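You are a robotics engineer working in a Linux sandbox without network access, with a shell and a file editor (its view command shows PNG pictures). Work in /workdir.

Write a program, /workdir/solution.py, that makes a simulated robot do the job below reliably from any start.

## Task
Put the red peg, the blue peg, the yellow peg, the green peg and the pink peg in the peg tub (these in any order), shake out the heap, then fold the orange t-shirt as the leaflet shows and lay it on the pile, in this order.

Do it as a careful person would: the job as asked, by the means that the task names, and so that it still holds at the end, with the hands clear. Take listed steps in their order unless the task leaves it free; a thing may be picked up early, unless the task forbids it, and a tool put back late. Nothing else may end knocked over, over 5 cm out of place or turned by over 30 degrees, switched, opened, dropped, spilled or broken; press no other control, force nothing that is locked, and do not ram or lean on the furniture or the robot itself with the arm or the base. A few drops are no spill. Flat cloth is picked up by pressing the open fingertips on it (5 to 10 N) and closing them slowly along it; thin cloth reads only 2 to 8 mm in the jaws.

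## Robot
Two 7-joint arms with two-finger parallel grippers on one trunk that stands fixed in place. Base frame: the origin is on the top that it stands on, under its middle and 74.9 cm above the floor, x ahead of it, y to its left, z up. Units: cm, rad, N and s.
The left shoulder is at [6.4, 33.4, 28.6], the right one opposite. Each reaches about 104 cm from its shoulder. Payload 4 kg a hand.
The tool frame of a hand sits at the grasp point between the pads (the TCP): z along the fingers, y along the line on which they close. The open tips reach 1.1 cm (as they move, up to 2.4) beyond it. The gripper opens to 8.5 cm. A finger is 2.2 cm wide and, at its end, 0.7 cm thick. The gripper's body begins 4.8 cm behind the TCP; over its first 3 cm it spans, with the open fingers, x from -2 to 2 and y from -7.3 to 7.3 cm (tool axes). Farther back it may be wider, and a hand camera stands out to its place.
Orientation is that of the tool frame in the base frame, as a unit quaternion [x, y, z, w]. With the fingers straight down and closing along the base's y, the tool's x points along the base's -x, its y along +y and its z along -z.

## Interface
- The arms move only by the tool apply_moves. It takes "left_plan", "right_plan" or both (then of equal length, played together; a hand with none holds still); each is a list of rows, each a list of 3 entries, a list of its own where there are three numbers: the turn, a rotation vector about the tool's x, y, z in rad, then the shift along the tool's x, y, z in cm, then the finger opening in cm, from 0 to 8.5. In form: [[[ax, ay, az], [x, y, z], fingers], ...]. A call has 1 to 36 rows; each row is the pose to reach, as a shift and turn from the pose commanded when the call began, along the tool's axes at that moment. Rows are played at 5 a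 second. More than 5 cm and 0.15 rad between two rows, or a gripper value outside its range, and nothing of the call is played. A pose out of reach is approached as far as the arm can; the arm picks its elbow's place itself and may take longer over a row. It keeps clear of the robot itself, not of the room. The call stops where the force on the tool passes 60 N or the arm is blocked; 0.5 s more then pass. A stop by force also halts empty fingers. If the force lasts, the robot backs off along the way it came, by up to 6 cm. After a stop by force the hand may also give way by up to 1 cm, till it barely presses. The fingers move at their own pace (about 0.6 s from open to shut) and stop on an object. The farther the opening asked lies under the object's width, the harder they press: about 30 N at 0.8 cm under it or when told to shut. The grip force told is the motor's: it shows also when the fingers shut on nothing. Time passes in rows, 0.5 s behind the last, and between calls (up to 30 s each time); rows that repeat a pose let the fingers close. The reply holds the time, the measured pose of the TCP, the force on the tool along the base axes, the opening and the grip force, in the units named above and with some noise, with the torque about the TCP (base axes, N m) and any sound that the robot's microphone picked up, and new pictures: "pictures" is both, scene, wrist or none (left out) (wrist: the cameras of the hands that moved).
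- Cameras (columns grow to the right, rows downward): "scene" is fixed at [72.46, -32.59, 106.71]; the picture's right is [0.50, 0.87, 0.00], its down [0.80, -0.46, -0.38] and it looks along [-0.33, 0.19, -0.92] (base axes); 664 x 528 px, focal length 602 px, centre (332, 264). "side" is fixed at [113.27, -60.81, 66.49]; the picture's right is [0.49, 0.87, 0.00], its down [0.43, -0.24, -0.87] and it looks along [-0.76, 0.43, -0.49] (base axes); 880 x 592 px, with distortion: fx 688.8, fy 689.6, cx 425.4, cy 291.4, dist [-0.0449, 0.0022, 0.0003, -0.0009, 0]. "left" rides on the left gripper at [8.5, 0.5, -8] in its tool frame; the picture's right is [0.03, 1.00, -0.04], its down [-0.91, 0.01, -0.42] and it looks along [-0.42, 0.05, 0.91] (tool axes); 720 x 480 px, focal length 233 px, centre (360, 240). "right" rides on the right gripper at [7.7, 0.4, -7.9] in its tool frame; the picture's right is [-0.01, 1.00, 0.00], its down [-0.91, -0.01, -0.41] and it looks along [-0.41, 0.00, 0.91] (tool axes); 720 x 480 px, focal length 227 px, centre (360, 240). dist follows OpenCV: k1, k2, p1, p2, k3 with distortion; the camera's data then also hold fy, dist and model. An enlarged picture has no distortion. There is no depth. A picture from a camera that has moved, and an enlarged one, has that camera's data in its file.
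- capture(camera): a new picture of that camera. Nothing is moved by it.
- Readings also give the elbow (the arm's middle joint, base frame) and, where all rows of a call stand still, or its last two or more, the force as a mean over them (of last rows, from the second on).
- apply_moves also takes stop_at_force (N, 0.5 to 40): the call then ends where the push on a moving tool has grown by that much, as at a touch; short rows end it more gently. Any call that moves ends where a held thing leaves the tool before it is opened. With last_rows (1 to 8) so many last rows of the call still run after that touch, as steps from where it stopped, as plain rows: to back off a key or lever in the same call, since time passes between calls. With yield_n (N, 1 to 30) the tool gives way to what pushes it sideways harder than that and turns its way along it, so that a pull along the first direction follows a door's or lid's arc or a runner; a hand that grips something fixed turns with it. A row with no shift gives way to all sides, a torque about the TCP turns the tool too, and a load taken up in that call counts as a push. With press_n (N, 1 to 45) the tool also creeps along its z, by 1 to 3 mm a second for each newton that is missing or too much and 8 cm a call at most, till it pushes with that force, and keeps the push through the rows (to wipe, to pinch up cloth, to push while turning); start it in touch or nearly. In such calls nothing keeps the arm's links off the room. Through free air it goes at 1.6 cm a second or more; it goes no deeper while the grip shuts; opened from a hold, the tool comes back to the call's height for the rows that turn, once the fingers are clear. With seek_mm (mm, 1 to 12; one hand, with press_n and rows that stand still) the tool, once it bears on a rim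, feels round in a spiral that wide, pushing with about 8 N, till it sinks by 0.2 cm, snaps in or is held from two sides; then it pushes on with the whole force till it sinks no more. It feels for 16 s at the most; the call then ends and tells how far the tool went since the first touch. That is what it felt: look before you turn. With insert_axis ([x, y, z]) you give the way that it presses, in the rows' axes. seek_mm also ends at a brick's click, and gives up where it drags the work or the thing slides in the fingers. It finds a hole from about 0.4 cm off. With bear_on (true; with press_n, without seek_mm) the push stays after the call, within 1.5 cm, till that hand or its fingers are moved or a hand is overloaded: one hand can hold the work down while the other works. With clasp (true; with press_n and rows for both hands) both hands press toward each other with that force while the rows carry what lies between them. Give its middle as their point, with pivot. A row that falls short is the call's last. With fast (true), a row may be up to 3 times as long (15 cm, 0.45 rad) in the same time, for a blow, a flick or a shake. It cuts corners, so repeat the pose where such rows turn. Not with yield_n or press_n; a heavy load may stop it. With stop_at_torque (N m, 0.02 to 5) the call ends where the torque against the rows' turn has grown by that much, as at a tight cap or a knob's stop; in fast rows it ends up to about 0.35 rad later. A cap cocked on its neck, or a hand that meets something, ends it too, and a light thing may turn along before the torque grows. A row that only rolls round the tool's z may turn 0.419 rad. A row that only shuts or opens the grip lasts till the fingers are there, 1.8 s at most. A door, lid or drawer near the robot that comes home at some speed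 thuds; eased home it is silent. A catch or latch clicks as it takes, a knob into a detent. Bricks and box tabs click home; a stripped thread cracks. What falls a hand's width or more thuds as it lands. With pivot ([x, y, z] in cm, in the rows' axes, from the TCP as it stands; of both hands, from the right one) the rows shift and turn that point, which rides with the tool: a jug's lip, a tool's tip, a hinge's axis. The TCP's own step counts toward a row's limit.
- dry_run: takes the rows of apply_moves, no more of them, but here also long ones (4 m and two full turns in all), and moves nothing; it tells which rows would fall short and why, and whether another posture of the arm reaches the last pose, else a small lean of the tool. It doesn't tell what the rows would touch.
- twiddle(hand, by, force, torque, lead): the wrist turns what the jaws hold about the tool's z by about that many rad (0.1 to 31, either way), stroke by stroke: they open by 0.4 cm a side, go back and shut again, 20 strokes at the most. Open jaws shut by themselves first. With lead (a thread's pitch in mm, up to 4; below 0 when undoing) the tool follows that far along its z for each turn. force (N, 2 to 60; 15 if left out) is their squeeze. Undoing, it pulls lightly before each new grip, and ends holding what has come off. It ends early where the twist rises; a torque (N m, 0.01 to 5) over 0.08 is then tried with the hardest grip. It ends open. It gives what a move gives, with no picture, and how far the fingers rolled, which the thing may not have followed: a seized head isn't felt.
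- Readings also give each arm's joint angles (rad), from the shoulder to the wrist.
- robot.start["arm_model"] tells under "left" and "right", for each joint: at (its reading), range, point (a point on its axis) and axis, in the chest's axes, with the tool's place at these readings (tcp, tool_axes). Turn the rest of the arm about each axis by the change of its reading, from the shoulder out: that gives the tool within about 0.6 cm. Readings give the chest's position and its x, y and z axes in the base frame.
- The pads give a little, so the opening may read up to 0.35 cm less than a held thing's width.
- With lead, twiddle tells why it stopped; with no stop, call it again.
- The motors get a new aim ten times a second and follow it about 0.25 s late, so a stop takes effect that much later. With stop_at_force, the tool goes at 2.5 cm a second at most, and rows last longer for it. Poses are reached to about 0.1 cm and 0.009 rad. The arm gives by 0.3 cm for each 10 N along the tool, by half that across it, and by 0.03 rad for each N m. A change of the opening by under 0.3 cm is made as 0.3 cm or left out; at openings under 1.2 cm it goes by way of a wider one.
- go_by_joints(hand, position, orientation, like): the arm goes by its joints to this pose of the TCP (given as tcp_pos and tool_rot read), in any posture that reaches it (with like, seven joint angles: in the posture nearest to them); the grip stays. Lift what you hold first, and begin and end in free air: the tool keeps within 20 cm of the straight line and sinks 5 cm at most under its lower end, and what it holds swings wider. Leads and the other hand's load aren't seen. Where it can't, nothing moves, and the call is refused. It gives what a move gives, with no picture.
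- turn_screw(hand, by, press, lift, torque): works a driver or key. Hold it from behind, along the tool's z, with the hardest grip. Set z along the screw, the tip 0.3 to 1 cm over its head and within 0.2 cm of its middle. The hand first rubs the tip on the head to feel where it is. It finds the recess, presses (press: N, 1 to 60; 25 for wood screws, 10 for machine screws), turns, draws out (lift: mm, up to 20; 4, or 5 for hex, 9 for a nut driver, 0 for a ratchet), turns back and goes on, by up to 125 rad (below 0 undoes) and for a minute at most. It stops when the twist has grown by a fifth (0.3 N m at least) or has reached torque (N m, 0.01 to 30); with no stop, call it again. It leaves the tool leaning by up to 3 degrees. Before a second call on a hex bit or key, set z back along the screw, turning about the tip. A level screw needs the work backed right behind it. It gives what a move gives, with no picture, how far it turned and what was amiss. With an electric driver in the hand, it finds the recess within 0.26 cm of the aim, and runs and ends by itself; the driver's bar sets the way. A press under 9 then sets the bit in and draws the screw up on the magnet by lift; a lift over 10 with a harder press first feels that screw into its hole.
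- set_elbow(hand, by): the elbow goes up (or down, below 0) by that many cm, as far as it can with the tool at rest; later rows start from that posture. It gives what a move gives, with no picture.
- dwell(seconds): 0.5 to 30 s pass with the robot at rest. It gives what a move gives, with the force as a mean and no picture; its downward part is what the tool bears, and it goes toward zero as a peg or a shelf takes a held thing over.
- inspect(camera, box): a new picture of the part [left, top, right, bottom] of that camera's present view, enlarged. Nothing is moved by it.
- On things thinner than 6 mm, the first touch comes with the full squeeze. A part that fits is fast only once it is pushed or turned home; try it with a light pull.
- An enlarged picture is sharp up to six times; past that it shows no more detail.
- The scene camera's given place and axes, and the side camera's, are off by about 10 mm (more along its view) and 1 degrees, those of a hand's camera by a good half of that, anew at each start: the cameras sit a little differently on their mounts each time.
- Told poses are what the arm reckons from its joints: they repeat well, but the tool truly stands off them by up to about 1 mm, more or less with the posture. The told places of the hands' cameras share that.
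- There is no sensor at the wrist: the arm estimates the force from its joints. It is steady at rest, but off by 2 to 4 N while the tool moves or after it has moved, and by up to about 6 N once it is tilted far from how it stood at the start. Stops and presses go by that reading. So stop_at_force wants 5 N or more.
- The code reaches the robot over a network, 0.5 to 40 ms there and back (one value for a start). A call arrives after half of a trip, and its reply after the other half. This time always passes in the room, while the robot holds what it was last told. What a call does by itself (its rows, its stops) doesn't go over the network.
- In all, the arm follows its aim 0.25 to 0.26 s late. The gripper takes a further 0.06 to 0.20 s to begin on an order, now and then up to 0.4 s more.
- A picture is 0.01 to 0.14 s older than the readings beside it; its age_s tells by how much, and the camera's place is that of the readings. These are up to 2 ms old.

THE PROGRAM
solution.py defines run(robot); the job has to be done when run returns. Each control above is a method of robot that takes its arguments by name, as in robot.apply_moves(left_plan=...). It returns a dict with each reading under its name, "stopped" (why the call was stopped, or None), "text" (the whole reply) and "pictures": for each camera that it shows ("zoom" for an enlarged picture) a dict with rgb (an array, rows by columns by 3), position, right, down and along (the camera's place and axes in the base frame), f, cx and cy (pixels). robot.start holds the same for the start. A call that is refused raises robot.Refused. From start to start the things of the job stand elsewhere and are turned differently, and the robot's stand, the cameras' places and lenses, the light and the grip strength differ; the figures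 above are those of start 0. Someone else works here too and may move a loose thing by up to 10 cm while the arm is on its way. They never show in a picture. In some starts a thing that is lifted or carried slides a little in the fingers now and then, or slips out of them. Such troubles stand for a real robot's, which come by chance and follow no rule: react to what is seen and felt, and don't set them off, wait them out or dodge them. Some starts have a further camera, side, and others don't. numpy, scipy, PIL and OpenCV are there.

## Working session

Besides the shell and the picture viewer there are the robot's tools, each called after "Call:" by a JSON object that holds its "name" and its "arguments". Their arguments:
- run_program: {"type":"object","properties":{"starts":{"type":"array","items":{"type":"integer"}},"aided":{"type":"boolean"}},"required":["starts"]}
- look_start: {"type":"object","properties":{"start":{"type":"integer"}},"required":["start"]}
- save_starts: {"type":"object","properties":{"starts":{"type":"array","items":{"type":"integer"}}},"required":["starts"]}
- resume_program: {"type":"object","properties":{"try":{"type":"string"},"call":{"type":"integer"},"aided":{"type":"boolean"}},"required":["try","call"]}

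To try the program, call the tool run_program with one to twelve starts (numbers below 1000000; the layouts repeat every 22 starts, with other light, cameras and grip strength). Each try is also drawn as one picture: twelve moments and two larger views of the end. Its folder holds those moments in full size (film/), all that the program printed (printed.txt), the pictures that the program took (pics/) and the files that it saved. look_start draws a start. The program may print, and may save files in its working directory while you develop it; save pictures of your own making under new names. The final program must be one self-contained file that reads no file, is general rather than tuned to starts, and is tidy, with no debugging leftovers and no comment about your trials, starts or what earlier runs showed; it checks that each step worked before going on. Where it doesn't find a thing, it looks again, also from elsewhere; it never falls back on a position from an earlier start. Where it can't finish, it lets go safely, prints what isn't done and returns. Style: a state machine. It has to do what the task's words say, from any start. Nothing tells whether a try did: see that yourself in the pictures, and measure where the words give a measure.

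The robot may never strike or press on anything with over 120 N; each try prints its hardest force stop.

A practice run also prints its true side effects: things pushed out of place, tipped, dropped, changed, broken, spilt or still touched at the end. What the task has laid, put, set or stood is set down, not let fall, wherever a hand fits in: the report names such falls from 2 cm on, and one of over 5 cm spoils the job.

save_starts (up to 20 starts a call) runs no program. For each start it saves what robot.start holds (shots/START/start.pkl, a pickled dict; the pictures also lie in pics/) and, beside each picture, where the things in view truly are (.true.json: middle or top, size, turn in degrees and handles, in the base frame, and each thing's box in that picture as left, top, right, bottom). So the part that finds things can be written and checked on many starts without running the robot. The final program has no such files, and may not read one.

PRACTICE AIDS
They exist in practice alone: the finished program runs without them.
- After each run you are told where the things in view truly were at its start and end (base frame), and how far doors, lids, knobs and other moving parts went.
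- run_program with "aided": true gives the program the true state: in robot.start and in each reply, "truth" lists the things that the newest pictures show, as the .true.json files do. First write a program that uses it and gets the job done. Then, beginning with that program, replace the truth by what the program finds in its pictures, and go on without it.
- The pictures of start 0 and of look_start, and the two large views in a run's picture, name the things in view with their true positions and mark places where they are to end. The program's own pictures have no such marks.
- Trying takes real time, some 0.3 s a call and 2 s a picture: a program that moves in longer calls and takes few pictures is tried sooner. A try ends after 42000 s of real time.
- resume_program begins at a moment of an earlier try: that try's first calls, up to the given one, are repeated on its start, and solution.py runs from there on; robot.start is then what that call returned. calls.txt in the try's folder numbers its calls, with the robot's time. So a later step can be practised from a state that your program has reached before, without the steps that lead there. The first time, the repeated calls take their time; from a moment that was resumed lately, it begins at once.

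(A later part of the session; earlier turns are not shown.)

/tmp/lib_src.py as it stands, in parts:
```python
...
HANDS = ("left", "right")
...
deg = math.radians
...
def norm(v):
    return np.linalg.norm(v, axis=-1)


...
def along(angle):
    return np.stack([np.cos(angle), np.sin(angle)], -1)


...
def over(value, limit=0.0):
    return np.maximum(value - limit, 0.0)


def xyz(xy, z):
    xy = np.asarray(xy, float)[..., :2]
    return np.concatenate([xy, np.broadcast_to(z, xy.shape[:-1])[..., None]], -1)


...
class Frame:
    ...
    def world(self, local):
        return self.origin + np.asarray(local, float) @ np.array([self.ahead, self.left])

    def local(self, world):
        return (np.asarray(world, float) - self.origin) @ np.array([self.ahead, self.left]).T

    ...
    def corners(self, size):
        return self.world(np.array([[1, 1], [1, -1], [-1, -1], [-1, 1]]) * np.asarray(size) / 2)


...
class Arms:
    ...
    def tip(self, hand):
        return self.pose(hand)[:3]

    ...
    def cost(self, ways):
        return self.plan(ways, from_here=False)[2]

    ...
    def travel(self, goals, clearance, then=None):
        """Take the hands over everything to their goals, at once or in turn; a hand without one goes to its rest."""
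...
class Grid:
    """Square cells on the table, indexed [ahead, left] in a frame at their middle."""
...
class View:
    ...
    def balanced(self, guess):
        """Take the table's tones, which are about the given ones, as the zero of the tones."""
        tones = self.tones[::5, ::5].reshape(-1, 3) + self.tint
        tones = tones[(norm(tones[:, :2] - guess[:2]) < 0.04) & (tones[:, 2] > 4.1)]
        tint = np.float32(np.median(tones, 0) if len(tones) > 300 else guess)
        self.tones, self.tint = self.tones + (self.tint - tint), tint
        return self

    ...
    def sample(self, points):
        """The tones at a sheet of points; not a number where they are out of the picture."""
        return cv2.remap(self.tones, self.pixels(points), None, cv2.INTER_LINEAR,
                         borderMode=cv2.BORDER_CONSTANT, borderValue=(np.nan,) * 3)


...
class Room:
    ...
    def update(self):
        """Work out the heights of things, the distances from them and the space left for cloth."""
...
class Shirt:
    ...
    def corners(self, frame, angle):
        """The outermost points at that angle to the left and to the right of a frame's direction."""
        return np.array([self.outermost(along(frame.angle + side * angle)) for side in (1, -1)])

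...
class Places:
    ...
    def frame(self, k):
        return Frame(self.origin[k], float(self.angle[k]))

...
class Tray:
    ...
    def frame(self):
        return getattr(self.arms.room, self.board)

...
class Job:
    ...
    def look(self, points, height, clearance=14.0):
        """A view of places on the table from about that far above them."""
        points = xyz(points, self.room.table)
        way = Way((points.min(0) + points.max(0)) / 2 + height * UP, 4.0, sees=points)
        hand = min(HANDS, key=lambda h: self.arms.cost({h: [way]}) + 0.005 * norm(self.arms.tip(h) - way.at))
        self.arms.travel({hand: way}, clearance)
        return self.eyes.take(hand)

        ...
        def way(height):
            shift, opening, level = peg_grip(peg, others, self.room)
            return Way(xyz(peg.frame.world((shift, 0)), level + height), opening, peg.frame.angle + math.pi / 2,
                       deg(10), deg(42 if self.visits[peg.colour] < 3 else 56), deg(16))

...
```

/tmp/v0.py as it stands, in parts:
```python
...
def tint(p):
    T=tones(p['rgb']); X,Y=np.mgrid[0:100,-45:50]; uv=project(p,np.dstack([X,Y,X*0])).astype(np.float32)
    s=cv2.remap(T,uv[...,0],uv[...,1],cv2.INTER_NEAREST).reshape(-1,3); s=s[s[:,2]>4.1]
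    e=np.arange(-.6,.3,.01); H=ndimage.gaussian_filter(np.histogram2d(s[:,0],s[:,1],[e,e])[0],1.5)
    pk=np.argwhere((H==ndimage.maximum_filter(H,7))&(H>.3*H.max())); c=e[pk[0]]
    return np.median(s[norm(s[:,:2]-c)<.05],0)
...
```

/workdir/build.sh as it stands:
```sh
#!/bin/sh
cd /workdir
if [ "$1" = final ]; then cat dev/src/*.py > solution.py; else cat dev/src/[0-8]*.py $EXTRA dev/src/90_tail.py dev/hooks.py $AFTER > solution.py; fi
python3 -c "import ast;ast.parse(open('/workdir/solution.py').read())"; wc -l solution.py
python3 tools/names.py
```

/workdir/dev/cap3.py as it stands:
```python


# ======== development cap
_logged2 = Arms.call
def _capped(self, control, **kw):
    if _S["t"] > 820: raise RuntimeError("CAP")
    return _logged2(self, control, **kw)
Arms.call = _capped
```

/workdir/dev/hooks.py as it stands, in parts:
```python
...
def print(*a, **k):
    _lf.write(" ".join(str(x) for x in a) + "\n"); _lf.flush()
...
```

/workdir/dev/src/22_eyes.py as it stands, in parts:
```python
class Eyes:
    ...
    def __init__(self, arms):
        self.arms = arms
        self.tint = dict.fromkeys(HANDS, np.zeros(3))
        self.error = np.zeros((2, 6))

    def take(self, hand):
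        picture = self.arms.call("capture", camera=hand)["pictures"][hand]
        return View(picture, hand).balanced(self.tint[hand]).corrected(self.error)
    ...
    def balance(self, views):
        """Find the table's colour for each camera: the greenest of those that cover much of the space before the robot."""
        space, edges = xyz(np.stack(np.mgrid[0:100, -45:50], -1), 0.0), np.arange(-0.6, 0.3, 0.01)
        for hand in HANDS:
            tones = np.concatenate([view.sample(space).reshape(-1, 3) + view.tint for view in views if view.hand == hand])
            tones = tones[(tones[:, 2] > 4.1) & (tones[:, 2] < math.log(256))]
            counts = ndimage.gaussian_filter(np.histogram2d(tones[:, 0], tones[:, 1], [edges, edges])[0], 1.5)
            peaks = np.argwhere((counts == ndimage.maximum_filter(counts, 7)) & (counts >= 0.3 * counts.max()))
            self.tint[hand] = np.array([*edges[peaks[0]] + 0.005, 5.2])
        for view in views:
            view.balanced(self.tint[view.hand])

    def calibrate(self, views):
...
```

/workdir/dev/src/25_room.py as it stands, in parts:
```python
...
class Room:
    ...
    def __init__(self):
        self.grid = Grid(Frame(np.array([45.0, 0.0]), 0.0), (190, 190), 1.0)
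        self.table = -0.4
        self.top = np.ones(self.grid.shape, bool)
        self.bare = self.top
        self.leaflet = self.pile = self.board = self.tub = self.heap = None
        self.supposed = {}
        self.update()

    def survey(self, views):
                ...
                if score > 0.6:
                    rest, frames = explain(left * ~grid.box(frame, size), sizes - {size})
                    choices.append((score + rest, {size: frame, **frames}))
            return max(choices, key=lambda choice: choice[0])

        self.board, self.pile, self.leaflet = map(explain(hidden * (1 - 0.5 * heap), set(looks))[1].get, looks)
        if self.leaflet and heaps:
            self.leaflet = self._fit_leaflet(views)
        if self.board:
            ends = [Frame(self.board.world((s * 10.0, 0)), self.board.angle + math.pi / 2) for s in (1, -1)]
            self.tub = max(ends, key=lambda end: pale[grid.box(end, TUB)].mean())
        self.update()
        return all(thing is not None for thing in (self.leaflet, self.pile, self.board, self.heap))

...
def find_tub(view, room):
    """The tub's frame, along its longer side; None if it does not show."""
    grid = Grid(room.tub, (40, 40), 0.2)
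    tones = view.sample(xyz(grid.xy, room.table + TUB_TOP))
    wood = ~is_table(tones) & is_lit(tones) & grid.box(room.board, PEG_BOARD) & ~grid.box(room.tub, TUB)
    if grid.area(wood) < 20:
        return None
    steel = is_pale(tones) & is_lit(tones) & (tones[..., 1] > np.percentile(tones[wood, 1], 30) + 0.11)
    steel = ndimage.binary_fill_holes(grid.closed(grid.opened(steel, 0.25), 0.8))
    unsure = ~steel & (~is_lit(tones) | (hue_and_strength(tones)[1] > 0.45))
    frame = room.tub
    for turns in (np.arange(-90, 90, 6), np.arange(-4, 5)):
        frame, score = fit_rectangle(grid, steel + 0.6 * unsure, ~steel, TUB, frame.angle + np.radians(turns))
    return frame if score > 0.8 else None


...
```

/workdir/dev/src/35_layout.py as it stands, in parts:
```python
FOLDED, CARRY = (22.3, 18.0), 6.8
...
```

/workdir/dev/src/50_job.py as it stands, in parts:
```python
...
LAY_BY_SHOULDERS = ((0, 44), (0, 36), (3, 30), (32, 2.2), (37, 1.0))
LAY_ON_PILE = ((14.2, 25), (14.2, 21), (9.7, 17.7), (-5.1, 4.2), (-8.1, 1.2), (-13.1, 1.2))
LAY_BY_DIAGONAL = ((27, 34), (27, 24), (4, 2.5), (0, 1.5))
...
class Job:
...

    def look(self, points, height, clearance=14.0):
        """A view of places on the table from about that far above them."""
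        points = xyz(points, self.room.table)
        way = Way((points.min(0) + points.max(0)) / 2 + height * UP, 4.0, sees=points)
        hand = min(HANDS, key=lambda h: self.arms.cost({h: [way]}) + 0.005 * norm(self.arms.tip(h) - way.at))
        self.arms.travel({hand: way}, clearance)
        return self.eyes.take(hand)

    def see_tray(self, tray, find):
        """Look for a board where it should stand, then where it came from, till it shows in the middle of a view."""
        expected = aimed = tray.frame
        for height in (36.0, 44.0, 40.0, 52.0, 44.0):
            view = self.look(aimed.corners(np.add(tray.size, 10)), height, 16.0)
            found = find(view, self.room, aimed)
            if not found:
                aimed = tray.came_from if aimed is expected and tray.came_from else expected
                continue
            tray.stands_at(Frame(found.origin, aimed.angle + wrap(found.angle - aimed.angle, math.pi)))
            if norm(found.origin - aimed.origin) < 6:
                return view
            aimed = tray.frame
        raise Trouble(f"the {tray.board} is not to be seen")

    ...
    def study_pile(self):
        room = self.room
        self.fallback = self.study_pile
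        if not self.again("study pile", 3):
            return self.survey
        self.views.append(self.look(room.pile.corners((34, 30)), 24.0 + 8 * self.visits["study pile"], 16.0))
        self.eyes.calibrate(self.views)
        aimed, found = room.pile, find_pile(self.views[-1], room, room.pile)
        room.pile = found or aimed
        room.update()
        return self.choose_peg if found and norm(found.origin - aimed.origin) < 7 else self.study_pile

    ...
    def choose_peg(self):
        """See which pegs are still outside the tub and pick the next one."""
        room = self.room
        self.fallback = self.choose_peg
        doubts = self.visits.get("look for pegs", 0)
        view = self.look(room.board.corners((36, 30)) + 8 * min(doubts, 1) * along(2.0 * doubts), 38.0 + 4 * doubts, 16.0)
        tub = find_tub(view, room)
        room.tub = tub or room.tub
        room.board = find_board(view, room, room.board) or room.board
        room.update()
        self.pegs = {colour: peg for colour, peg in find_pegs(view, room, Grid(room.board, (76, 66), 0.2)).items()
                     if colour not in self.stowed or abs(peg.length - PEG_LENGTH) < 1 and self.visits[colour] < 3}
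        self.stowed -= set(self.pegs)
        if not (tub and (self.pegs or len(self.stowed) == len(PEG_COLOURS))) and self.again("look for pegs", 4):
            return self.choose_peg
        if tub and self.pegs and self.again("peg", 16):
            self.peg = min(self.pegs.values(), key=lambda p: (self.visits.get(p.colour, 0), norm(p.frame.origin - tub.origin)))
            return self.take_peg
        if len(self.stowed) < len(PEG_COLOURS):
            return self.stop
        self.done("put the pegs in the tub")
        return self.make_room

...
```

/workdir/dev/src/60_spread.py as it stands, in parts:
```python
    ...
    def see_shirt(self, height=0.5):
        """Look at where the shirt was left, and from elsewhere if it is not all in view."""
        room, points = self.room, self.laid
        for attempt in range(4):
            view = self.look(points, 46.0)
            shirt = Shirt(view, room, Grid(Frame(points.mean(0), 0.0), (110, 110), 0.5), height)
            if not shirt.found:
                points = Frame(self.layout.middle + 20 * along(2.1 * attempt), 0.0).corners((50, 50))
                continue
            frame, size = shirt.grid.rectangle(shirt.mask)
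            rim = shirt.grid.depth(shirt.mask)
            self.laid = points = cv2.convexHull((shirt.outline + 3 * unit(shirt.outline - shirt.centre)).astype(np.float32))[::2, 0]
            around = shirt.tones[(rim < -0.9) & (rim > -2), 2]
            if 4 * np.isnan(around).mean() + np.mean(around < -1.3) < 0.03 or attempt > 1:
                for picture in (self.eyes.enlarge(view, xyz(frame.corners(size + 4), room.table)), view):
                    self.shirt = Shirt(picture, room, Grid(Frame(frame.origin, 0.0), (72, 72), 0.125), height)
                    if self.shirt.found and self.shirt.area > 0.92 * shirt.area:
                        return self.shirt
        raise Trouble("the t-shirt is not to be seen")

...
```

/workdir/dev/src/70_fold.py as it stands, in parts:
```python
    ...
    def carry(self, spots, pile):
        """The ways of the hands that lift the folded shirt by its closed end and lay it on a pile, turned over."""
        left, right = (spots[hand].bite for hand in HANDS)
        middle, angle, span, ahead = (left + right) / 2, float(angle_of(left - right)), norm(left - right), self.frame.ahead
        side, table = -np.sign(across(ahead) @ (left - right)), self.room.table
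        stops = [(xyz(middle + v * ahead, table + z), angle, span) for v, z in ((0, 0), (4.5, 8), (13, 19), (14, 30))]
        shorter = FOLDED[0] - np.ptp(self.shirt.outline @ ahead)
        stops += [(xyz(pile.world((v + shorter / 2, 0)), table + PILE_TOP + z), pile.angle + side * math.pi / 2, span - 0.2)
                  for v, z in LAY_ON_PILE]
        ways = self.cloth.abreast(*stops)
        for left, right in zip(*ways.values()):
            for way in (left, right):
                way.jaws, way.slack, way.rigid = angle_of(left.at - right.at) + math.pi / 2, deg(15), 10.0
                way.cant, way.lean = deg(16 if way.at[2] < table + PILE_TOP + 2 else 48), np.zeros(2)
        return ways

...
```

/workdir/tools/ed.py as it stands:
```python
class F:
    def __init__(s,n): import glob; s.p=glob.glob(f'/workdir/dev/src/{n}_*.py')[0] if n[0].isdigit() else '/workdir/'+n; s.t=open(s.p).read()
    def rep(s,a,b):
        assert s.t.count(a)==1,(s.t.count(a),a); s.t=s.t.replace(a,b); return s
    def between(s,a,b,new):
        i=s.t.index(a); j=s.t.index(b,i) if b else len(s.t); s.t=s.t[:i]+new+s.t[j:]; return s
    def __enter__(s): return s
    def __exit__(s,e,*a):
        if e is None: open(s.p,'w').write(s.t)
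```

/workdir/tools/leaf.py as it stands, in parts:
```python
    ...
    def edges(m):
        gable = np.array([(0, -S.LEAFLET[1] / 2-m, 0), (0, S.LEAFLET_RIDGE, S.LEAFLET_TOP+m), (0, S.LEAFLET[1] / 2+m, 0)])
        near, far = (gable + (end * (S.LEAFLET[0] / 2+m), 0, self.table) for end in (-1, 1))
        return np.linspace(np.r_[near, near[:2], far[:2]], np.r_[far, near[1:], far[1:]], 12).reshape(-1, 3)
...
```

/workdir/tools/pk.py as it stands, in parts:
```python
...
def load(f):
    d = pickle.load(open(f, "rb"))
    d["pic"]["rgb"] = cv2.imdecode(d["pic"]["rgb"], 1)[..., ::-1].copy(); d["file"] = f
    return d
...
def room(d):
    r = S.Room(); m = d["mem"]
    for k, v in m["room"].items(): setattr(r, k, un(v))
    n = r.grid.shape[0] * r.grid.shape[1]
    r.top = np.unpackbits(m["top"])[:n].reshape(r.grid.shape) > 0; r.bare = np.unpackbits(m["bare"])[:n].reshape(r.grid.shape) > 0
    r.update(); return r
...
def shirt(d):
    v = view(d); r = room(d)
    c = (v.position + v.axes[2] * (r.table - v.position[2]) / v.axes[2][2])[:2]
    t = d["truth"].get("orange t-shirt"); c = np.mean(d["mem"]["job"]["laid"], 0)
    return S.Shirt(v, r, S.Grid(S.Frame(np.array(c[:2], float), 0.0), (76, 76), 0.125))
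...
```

```bash
cd /workdir && python3 - <<'E'
import sys; sys.path.insert(0,'tools')
from ed import F
with F('22') as f:
    f.rep("""        self.error = np.zeros((2, 6))

    def take(self, hand):
""","""        self.glare = dict.fromkeys(HANDS, 0.0)
        self.error = np.zeros((2, 6))
        self.last_used = None

    def take(self, hand):
        self.last_used = hand
""")
    f.rep("""            self.tint[hand] = np.array([*edges[peaks[0]] + 0.005, 5.2])
        for view in views:
            view.balanced(self.tint[view.hand])
""","""            self.tint[hand] = np.array([*edges[peaks[0]] + 0.005, 5.2])
            brightness = np.median([view.balanced(self.tint[hand]).tint[2] for view in own])
            self.glare[hand] = over(brightness, math.log(215))
""")
    f.rep("""            tones = np.concatenate([view.sample(space).reshape(-1, 3) + view.tint for view in views if view.hand == hand])
""","""            own = [view for view in views if view.hand == hand]
            tones = np.concatenate([view.sample(space).reshape(-1, 3) + view.tint for view in own])
""")
with F('25') as f:
    f.between("        if self.board:\n            ends =","        self.update()\n        return all(","        self.tub = self.board\n")
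    f.rep("grid = Grid(room.tub, (40, 40), 0.2)","grid = Grid(room.tub, (46, 46), 0.2)")
with F('50') as f:
    f.rep('''    def look(self, points, height, clearance=14.0):
        """A view of places on the table from about that far above them."""
        points = xyz(points, self.room.table)
''','''    def look(self, points, height, anew):
        """A view of places on the table from about that far above them; if `anew`, rather by the other camera."""
        arms, eyes, points = self.arms, self.eyes, xyz(points, self.room.table)
''')
    f.rep('''        hand = min(HANDS, key=lambda h: self.arms.cost({h: [way]}) + 0.005 * norm(self.arms.tip(h) - way.at))
        self.arms.travel({hand: way}, clearance)
        return self.eyes.take(hand)
''','''        hand = min(HANDS, key=lambda h: arms.cost({h: [way]}) + 0.005 * norm(arms.tip(h) - way.at)
                   + 25 * eyes.glare[h] + 9 * (anew and h == eyes.last_used))
        arms.travel({hand: way}, 16.0)
        return eyes.take(hand)
''')
    f.rep('''        expected = aimed = tray.frame
''','''        expected = aimed = found = tray.frame
''')
    f.rep("height, 16.0)\n            found =","height, not found)\n            found =")
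    f.rep('''        self.views.append(self.look(room.pile.corners((34, 30)), 24.0 + 8 * self.visits["study pile"], 16.0))''',
          '''        doubts = self.visits["study pile"] - 1
        self.views.append(self.look(room.pile.corners((34, 30)), 32.0 + 8 * doubts, doubts > 0))''')
    f.rep("38.0 + 4 * doubts, 16.0)","38.0 + 4 * doubts, doubts > 0)")
with F('60') as f:
    f.rep("self.look(points, 46.0)","self.look(points, 46.0, attempt > 1)")
with F('70') as f:
    f.rep('''        shorter = FOLDED[0] - np.ptp(self.shirt.outline @ ahead)
        stops += [(xyz(pile.world((v + shorter / 2, 0)), table''','''        shorter, aside = FOLDED[0] - np.ptp(self.shirt.outline @ ahead), -self.frame.local(middle)[1]
        stops += [(xyz(pile.world((v + shorter / 2, aside)), table''')
    f.rep("deg(15), 10.0\n","deg(15), 25.0\n")
with F('50') as f:
    f.rep("LAY_ON_PILE = ((14.2, 25), (14.2, 21), (9.7, 17.7), (-5.1, 4.2), (-8.1, 1.2), (-13.1, 1.2))","LAY_ON_PILE = ((14.6, 25), (14.6, 21), (10.1, 17.7), (-4.7, 4.2), (-7.7, 1.2), (-12.7, 1.2))")
E
grep -n "study pile\|look for pegs" dev/src/*.py; cat dev/src/35_layout.py; cat tools/dry.py | head -60
```

```text
dev/src/50_job.py:158:        if not self.again("study pile", 3):
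dev/src/50_job.py:160:        doubts = self.visits["study pile"] - 1
dev/src/50_job.py:174:        doubts = self.visits.get("look for pegs", 0)
dev/src/50_job.py:183:        if not (tub and (self.pegs or len(self.stowed) == len(PEG_COLOURS))) and self.again("look for pegs", 4):

FOLDED, CARRY = (22.3, 18.0), 6.8
ANOTHER_LAY, CRAMPED = 3.0, 12.0


class Layout:
    """Where the shirt is best folded, and where the pile should stand while the shirt is laid on it.

    A side of 1 means that the left hand works on the left of the frame in question.
    """

    def __init__(self, room, pile):
        self.room, self.pile = room, pile
        self.stands = self.pile_stands(30)
        places = Places.roomy(room, OUTLINE)
        cost = self.folding(places) + places.crowding(room, OUTLINE)
        self.benches = {side: places.best(cost + places.two_hands(HEM, side) + places.two_hands((42, 14), side, 44))
                        for side in (1, -1)}
        self.cost, bench = min(self.benches.values(), key=lambda bench: bench[0])
        self.middle = bench.world((20, 0))

    def pile_stands(self, count, avoid=()):
        """Good places to slide the pile to without meeting certain points, with their cost and the hands' side there."""
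        stands, sliding = self.pile.stands(avoid)
        laying = {side: sum(stands.two_hands((v, CARRY), side, z) for v, z in ((14, 30), (-9, 6))) for side in (1, -1)}
        return [(cost, stand, side) for side in laying for cost, stand in stands.few(sliding + 2 * laying[side], count)]

    def in_the_way(self, stand, points):
        """How far the pile would run into these points (the last axis but one) on its way to a stand."""
        pile = self.room.pile
        frames = (stand, Frame((stand.origin + pile.origin) / 2, (stand.angle + pile.angle) / 2))
        depth = np.max([(np.add(PILE_BOARD, 5) / 2 - np.abs(f.local(points))).min(-1).max(-1) for f in frames], 0)
        return over(depth) * (not stand.near(pile))

    def folding(self, places, outline=OUTLINE):
        """The cost of folding the shirt in these frames and of taking it to the pile from there."""
        cost = places.crowding(self.room, outline)
        for point, mirror in itertools.product((HEM, SHOULDER_TIP), (1, MIRROR)):
            cost += 0.5 * places.one_hand(point * mirror, (point[0], 0))
        cost += sum(0.3 * over(5.0, self.room.grid.at(self.room.clear, places.at((45, left)))) ** 2 for left in (CARRY, -CARRY))
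        cost += 2 * np.min([places.two_hands((1, 6), s) + places.two_hands((36, 6), s) for s in (1, -1)], 0)
        packet = np.stack([places.at(p)[:, :2] for p in itertools.product((18, 30, 42), (-10, 0, 10))], 1)
        lifting = {side: 2 * places.two_hands((20, CARRY), -side) for side in (1, -1)}
        return cost + np.min([more + lifting[side] + 2 * self.in_the_way(stand, packet)
                              + 1.5 * np.abs(wrap(stand.angle + math.pi - places.angle)) for more, stand, side in self.stands], 0)

    def moving_on(self, places):
        """The cost of taking the shirt by its hem from these frames to a better one, and of folding it there."""
        return ANOTHER_LAY + np.min([places.two_hands(HEM, side) + cost for side, (cost, _) in self.benches.items()], 0)

    def spreading(self, places):
        return np.minimum(self.folding(places), self.moving_on(places))

"""plan the cloth work on all known layouts with the fake robot"""
from fake import *
import traceback
ims=[]; want=list(map(int,sys.argv[1:]))
for s,f in rooms().items():
  if want and s not in want: continue
  im=None
  for side,col in ((1,(255,140,0)),(-1,(0,200,255))):
    j,rb=job(f); t=time.time(); j.worst=[0]
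    while j.make_room()==j.make_room: pass
    cost,fr=j.layout.benches[side]
    if im is None: im,px=plot(j.room)
    out=f"{s} board {(j.room.board.origin-(j.board.home or j.room.board).origin).round()} {max(j.worst):.0f} side {side:2d} bench {cost:.1f} {fr.origin.round()} {math.degrees(fr.angle):.0f}"
    cv2.polylines(im,[px(fr.world(S.OUTLINE))],True,col,1)
    def see(h=0): return j.shirt
    j.see_shirt=see; j.see_pile=lambda: (j.arms.travel({},16),j.room.pile)[1]
    R_=lambda a,b,w: fr.world([(a,w),(b,w),(b,-w),(a,-w)])
    j.frame=fr; j.visits["fold"]=0
    for st,P in (('lay_by_hem',fr.world(S.OUTLINE)),('lay_by_shoulders',fr.world(S.OUTLINE)),('fold_sides',fr.world(S.OUTLINE)),('fold_hem',R_(0,42,9)),('check_packet',R_(20,42,9)),('fetch_pile',None),('lay_on_pile',None),('return_pile',None)):
        if P is not None: j.shirt=poly_shirt(P)
        j.worst=[0]
        try: getattr(j,st)(); j.arms.travel({},14)
        except S.Trouble as e: out+=' !'+str(e)[:12]
        if st!='check_packet': out+=f" {st.split('_')[-1][:4]} {max(j.worst):.0f}"
        if st=='fetch_pile':
            p=j.room.pile; out+=f" {p.origin.round()} {math.degrees(p.angle):.0f}"
            cv2.polylines(im,[px(p.corners(S.PILE_BOARD)),px(p.world([(0,0),(13,0)]))],True,col,1)
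    print(out,f"sim {rb.t:.0f} cpu {time.time()-t:.0f}",flush=True)
  im=im[60:380,80:390].copy(); label(im,str(s)); ims.append(im)
sheet(ims,'/workdir/view/a.png',5)
```

```bash
cd /workdir && python3 - <<'E'
import sys; sys.path.insert(0,'tools')
from ed import F
with F('50') as f:
    f.rep('''norm(p.frame.origin - tub.origin)))
''','''norm(p.frame.origin - tub.origin)))
            self.visits["look for pegs"] = 0
''')
with F('tools/dry.py') as f:
    f.rep("ims=[]; want=","""PIT=[]
def _w(n):
    f=getattr(S.Cloth,n)
    def g(self,*a,**k):
        o=f(self,*a,**k); PIT.append([round(math.degrees(p[4:6]@S.along(p[3]))) for p in map(self.arms.pose,S.HANDS)]); return o
    setattr(S.Cloth,n,g)
_w('pinch'); _w('check_held')
ims=[]; want=""")
    f.rep("        j.worst=[0]\n        try:","        j.worst=[0]; PIT.clear()\n        try:")
    f.rep("        if st=='fetch_pile':","        if st=='lay_on_pile': out+=str(PIT).replace(' ','')\n        if st=='fetch_pile':")
E
cd tools; (python3 dry.py 0 1 2 3 4 5 6 7 8 9 10 > /tmp/d1.txt 2>&1 &) ; timeout 560 python3 dry.py 11 12 13 14 15 17 18 19 20 21 > /tmp/d2.txt 2>&1; sleep 15; cat /tmp/d1.txt /tmp/d2.txt | sed -E 's/board.*side/s/; s/ +/ /g' | cut -c1-200
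```

```text
0 s 1 hem 6 pile 2 [77. 1.] 37 pile 8[[37,19],[37,19],[31,19]] pile 3 sim 146 cpu 28
0 s 4 hem 3 pile 2 [80. -8.] 52 pile 3[[-28,19],[-31,25],[-31,25]] pile 2 sim 139 cpu 30
1 s 2 hem 1 pile 1 [33. 48.] 175 pile 2[[-19,6],[-12,25],[-12,25]] pile 1 sim 163 cpu 46
1 s 1 hem 2 pile 7 [30. 54.] 190 pile 5[[0,-31],[0,-38],[0,-38]] pile 8 sim 162 cpu 47
2 s 0 hem 1 pile 2 [71. 5.] 22 pile 5[[28,0],[25,0],[25,0]] pile 2 sim 140 cpu 33
2 s 0 hem 1 pile 2 [71. 5.] 22 pile 5[[28,0],[25,0],[25,0]] pile 2 sim 140 cpu 31
3 s 0 hem 2 pile 2 [ 79. -12.] 67 pile 3[[34,19],[31,25],[31,25]] pile 2 sim 144 cpu 25
3 s 4 hem 3 pile 2 [76. -9.] 52 pile 5[[25,-3],[25,0],[25,0]] pile 2 sim 141 cpu 29
4 s 1 hem 2 pile 3 [ 74. -12.] 94 pile 4[[-25,19],[-25,19],[-25,19]] pile 3 sim 144 cpu 27
4 s 3 hem 2 pile 3 [ 71. -27.] 49 pile 3[[34,19],[37,12],[38,12]] pile 3 sim 139 cpu 24
5 s 0 hem 2 pile 2 [78. -6.] 76 pile 3[[41,25],[31,25],[31,25]] pile 2 sim 135 cpu 23
5 s 1 hem 1 pile 2 [78. -6.] 32 pile 4[[34,12],[31,13],[31,13]] pile 2 sim 140 cpu 24
6 s 1 hem 3 pile 2 [ 70. -10.] 103 pile 3[[-22,12],[-19,19],[-19,19]] pile 1 sim 161 cpu 33
6 s 0 hem 4 pile 1 [ 61. -13.] 88 pile 12[[-12,6],[-6,0],[-6,0]] pile 1 sim 173 cpu 60
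7 s 0 hem 2 pile 2 [ 81. -13.] 58 pile 3[[34,19],[31,25],[31,25]] pile 1 sim 141 cpu 25
7 s 0 hem 2 pile 2 [ 77. -17.] 73 pile 5[[31,19],[31,19],[31,19]] pile 2 sim 140 cpu 26
8 s 2 hem 5 pile 2 [77. 1.] 123 pile 9[[16,28],[19,25],[31,25]] pile 2 sim 136 cpu 27
8 s 1 hem 5 pile 2 [77. 4.] 123 pile 7[[16,28],[19,25],[25,25]] pile 2 sim 136 cpu 26
9 s 1 hem 4 pile 2 [74. 1.] 38 pile 6[[31,12],[31,12],[31,12]] pile 2 sim 146 cpu 24
11 s 1 hem 2 pile 2 [76. -6.] 85 pile 3[[-25,19],[-25,25],[-25,25]] pile 2 sim 141 cpu 28
11 s 1 hem 2 pile 2 [73. -3.] 115 pile 7[[-28,19],[-31,31],[-31,25]] pile 2 sim 138 cpu 28
12 s 1 hem 2 pile 2 [78. -5.] 31 pile 3[[34,19],[31,19],[31,19]] pile 3 sim 141 cpu 31
12 s 1 hem 2 pile 1 [78. -5.] 45 pile 6[[31,19],[31,19],[31,19]] pile 2 sim 141 cpu 32
13 s 1 hem 4 pile 2 [77. -2.] 98 pile 4[[-31,19],[-25,31],[-25,31]] pile 2 sim 140 cpu 27
13 s 3 hem 2 pile 2 [75. -4.] 53 pile 4[[25,-9],[25,-6],[25,-6]] pile 2 sim 140 cpu 27
14 s 6 hem 2 pile 1 [33. 47.] 177 pile 2[[0,-28],[0,-31],[0,-31]] pile 1 sim 161 cpu 38
14 s 3 hem 3 pile 1 [39. 41.] 177 pile 2[[-19,12],[-19,19],[-19,19]] pile 0 sim 165 cpu 41
15 s 1 hem 7 pile 2 [77. 3.] 38 pile 6[[38,16],[31,31],[31,31]] pile 3 sim 146 cpu 28
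15 s 4 hem 1 pile 2 [71. 3.] 23 pile 3[[22,-6],[19,-6],[19,-6]] pile 3 sim 145 cpu 27
17 s 1 hem 7 pile 0 [38. 46.] 193 pile 5[[0,-31],[0,-31],[0,-31]] pile 0 sim 126 cpu 37
17 s 1 hem 3 pile 0 [38. 46.] 193 pile 5[[0,-31],[0,-31],[0,-31]] pile 0 sim 125 cpu 34
18 s 1 hem 2 pile 1 [ 77. -14.] 72 pile 3[[34,19],[31,19],[31,19]] pile 1 sim 138 cpu 24
18 s 1 hem 2 pile 1 [ 77. -17.] 72 pile 5[[28,19],[25,19],[25,19]] pile 1 sim 139 cpu 24
19 s 2 hem 3 pile 1 [37. 44.] 177 pile 2[[0,-28],[0,-31],[0,-31]] pile 1 sim 161 cpu 61
19 s 3 hem 3 pile 1 [37. 44.] 177 pile 3[[6,-28],[6,-25],[6,-25]] pile 1 sim 160 cpu 41
```

```bash
cd /workdir && python3 - <<'E'
import sys; sys.path.insert(0,'tools')
from ed import F
with F('10') as f:
    f.rep("way.grip, turn=way.turn), way]","way.grip, turn=way.turn, rigid=way.rigid), way]")
E
ls shots/16 shots/16/pics shots/38/pics; python3 - <<'E'
import json,glob,cv2,numpy as np
for s in (16,38):
    T={}
    for f in glob.glob(f'/workdir/shots/{s}/pics/*.true.json'):
        t=json.load(open(f)); t=t['things'] if isinstance(t,dict) else t
        for x in t: T[x['name']]=x
    print(s,[(k,v.get('centre') or v.get('top'),v.get('yaw')) for k,v in T.items() if 'peg' not in k or 'board' in k])
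ims=[cv2.imread(f) for f in sorted(glob.glob('/workdir/shots/16/pics/*s*e.png'))+sorted(glob.glob('/workdir/shots/38/pics/*s*e.png'))]
cv2.imwrite('/workdir/view/a.png',np.hstack([cv2.resize(i,(i.shape[1]*420//i.shape[0],420)) for i in ims[:3]]))
E
ls -d runs/*start16 runs/*start38; cd tools; python3 dry.py 16 2>&1 | cut -c1-250; cp ../view/a.png ../view/b.png; cd ..; python3 - <<'E'
import glob,cv2,numpy as np
ims=[cv2.imread(f) for f in sorted(glob.glob('/workdir/shots/16/pics/*s*e.png'))+['/workdir/view/b.png']]
cv2.imwrite('/workdir/view/a.png',np.hstack([cv2.resize(i,(i.shape[1]*520//i.shape[0],520)) for i in ims[:3]]))
E
```

```text
shots/16:
pics
start.pkl

shots/16/pics:
000_left.json
000_left.png
000_left.true.json
000_right.json
000_right.png
000_right.true.json
000_scene.json
000_scene.png
000_scene.true.json
000_side.json
000_side.png
000_side.true.json

shots/38/pics:
000_left.json
000_left.png
000_left.true.json
000_right.json
000_right.png
000_right.true.json
000_scene.json
000_scene.png
000_scene.true.json
000_side.json
000_side.png
000_side.true.json
16 [('orange t-shirt', [14.3, 14.5, 2.2], None), ('folding leaflet', [33.6, -5.3, 12.3], -130.0), ('peg board', [35.4, 51.3, -0.5], -145.0)]
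38 [('orange t-shirt', [14.3, 14.5, 2.2], None), ('folding leaflet', [33.6, -5.3, 12.3], -130.0), ('peg board', [35.4, 51.3, -0.5], -145.0)]
runs/023_start16
16 board [0. 0.] 0 side  1 bench 24.9 [48. 40.] 320 hem 1 shou 2 side 4 hem 2 pile 0 [-25.   2.] 40 !the arms can pile 56[[3,16]] pile 0 sim 99 cpu 34
16 board [0. 0.] 0 side -1 bench 41.2 [76. 10.] 130 hem 4 shou 1 side 3 hem 2 pile 0 [-25.   2.] 40 !the arms can pile 113[[-12,19]] pile 2 sim 105 cpu 37
/workdir/view/a.png (320, 310, 3)ls: cannot access 'runs/*start38': No such file or directory
```

View /workdir/view/a.png

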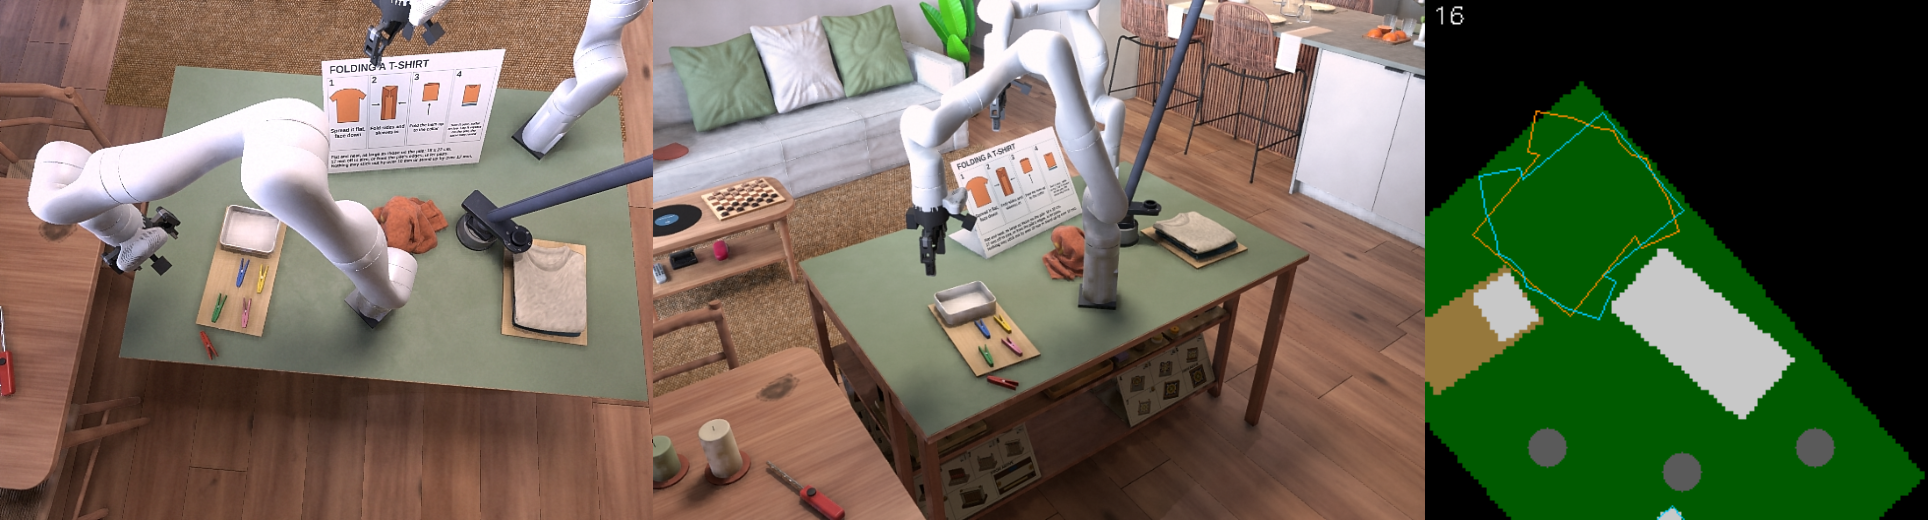

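```bash
cd /workdir && for f in dev/e*.py dev/hang.py; do echo "$f: $(grep -m2 -E '^(#|""")' $f | tr '\n' ' ' | cut -c1-110) $(grep -ci 'pile' $f)"; done; sed -i 's/> 820/> 1000/' dev/cap3.py; AFTER="dev/cap3.py" ./build.sh
```

```text
dev/e1.py:  0
dev/e10.py:  0
dev/e11.py:  0
dev/e12.py:  0
dev/e13.py:  0
dev/e14.py:  0
dev/e15.py:  0
dev/e16.py:  0
dev/e17.py:  1
dev/e18.py:  0
dev/e2.py:  0
dev/e3.py:  0
dev/e4.py:  0
dev/e5.py:  0
dev/e6.py:  0
dev/e7.py:  0
dev/e8.py:  0
dev/e8b.py:  0
dev/e9.py:  0
dev/hang.py: # ======== pictures of the hanging packet  2
2301 solution.py
undefined spot pt 652
```

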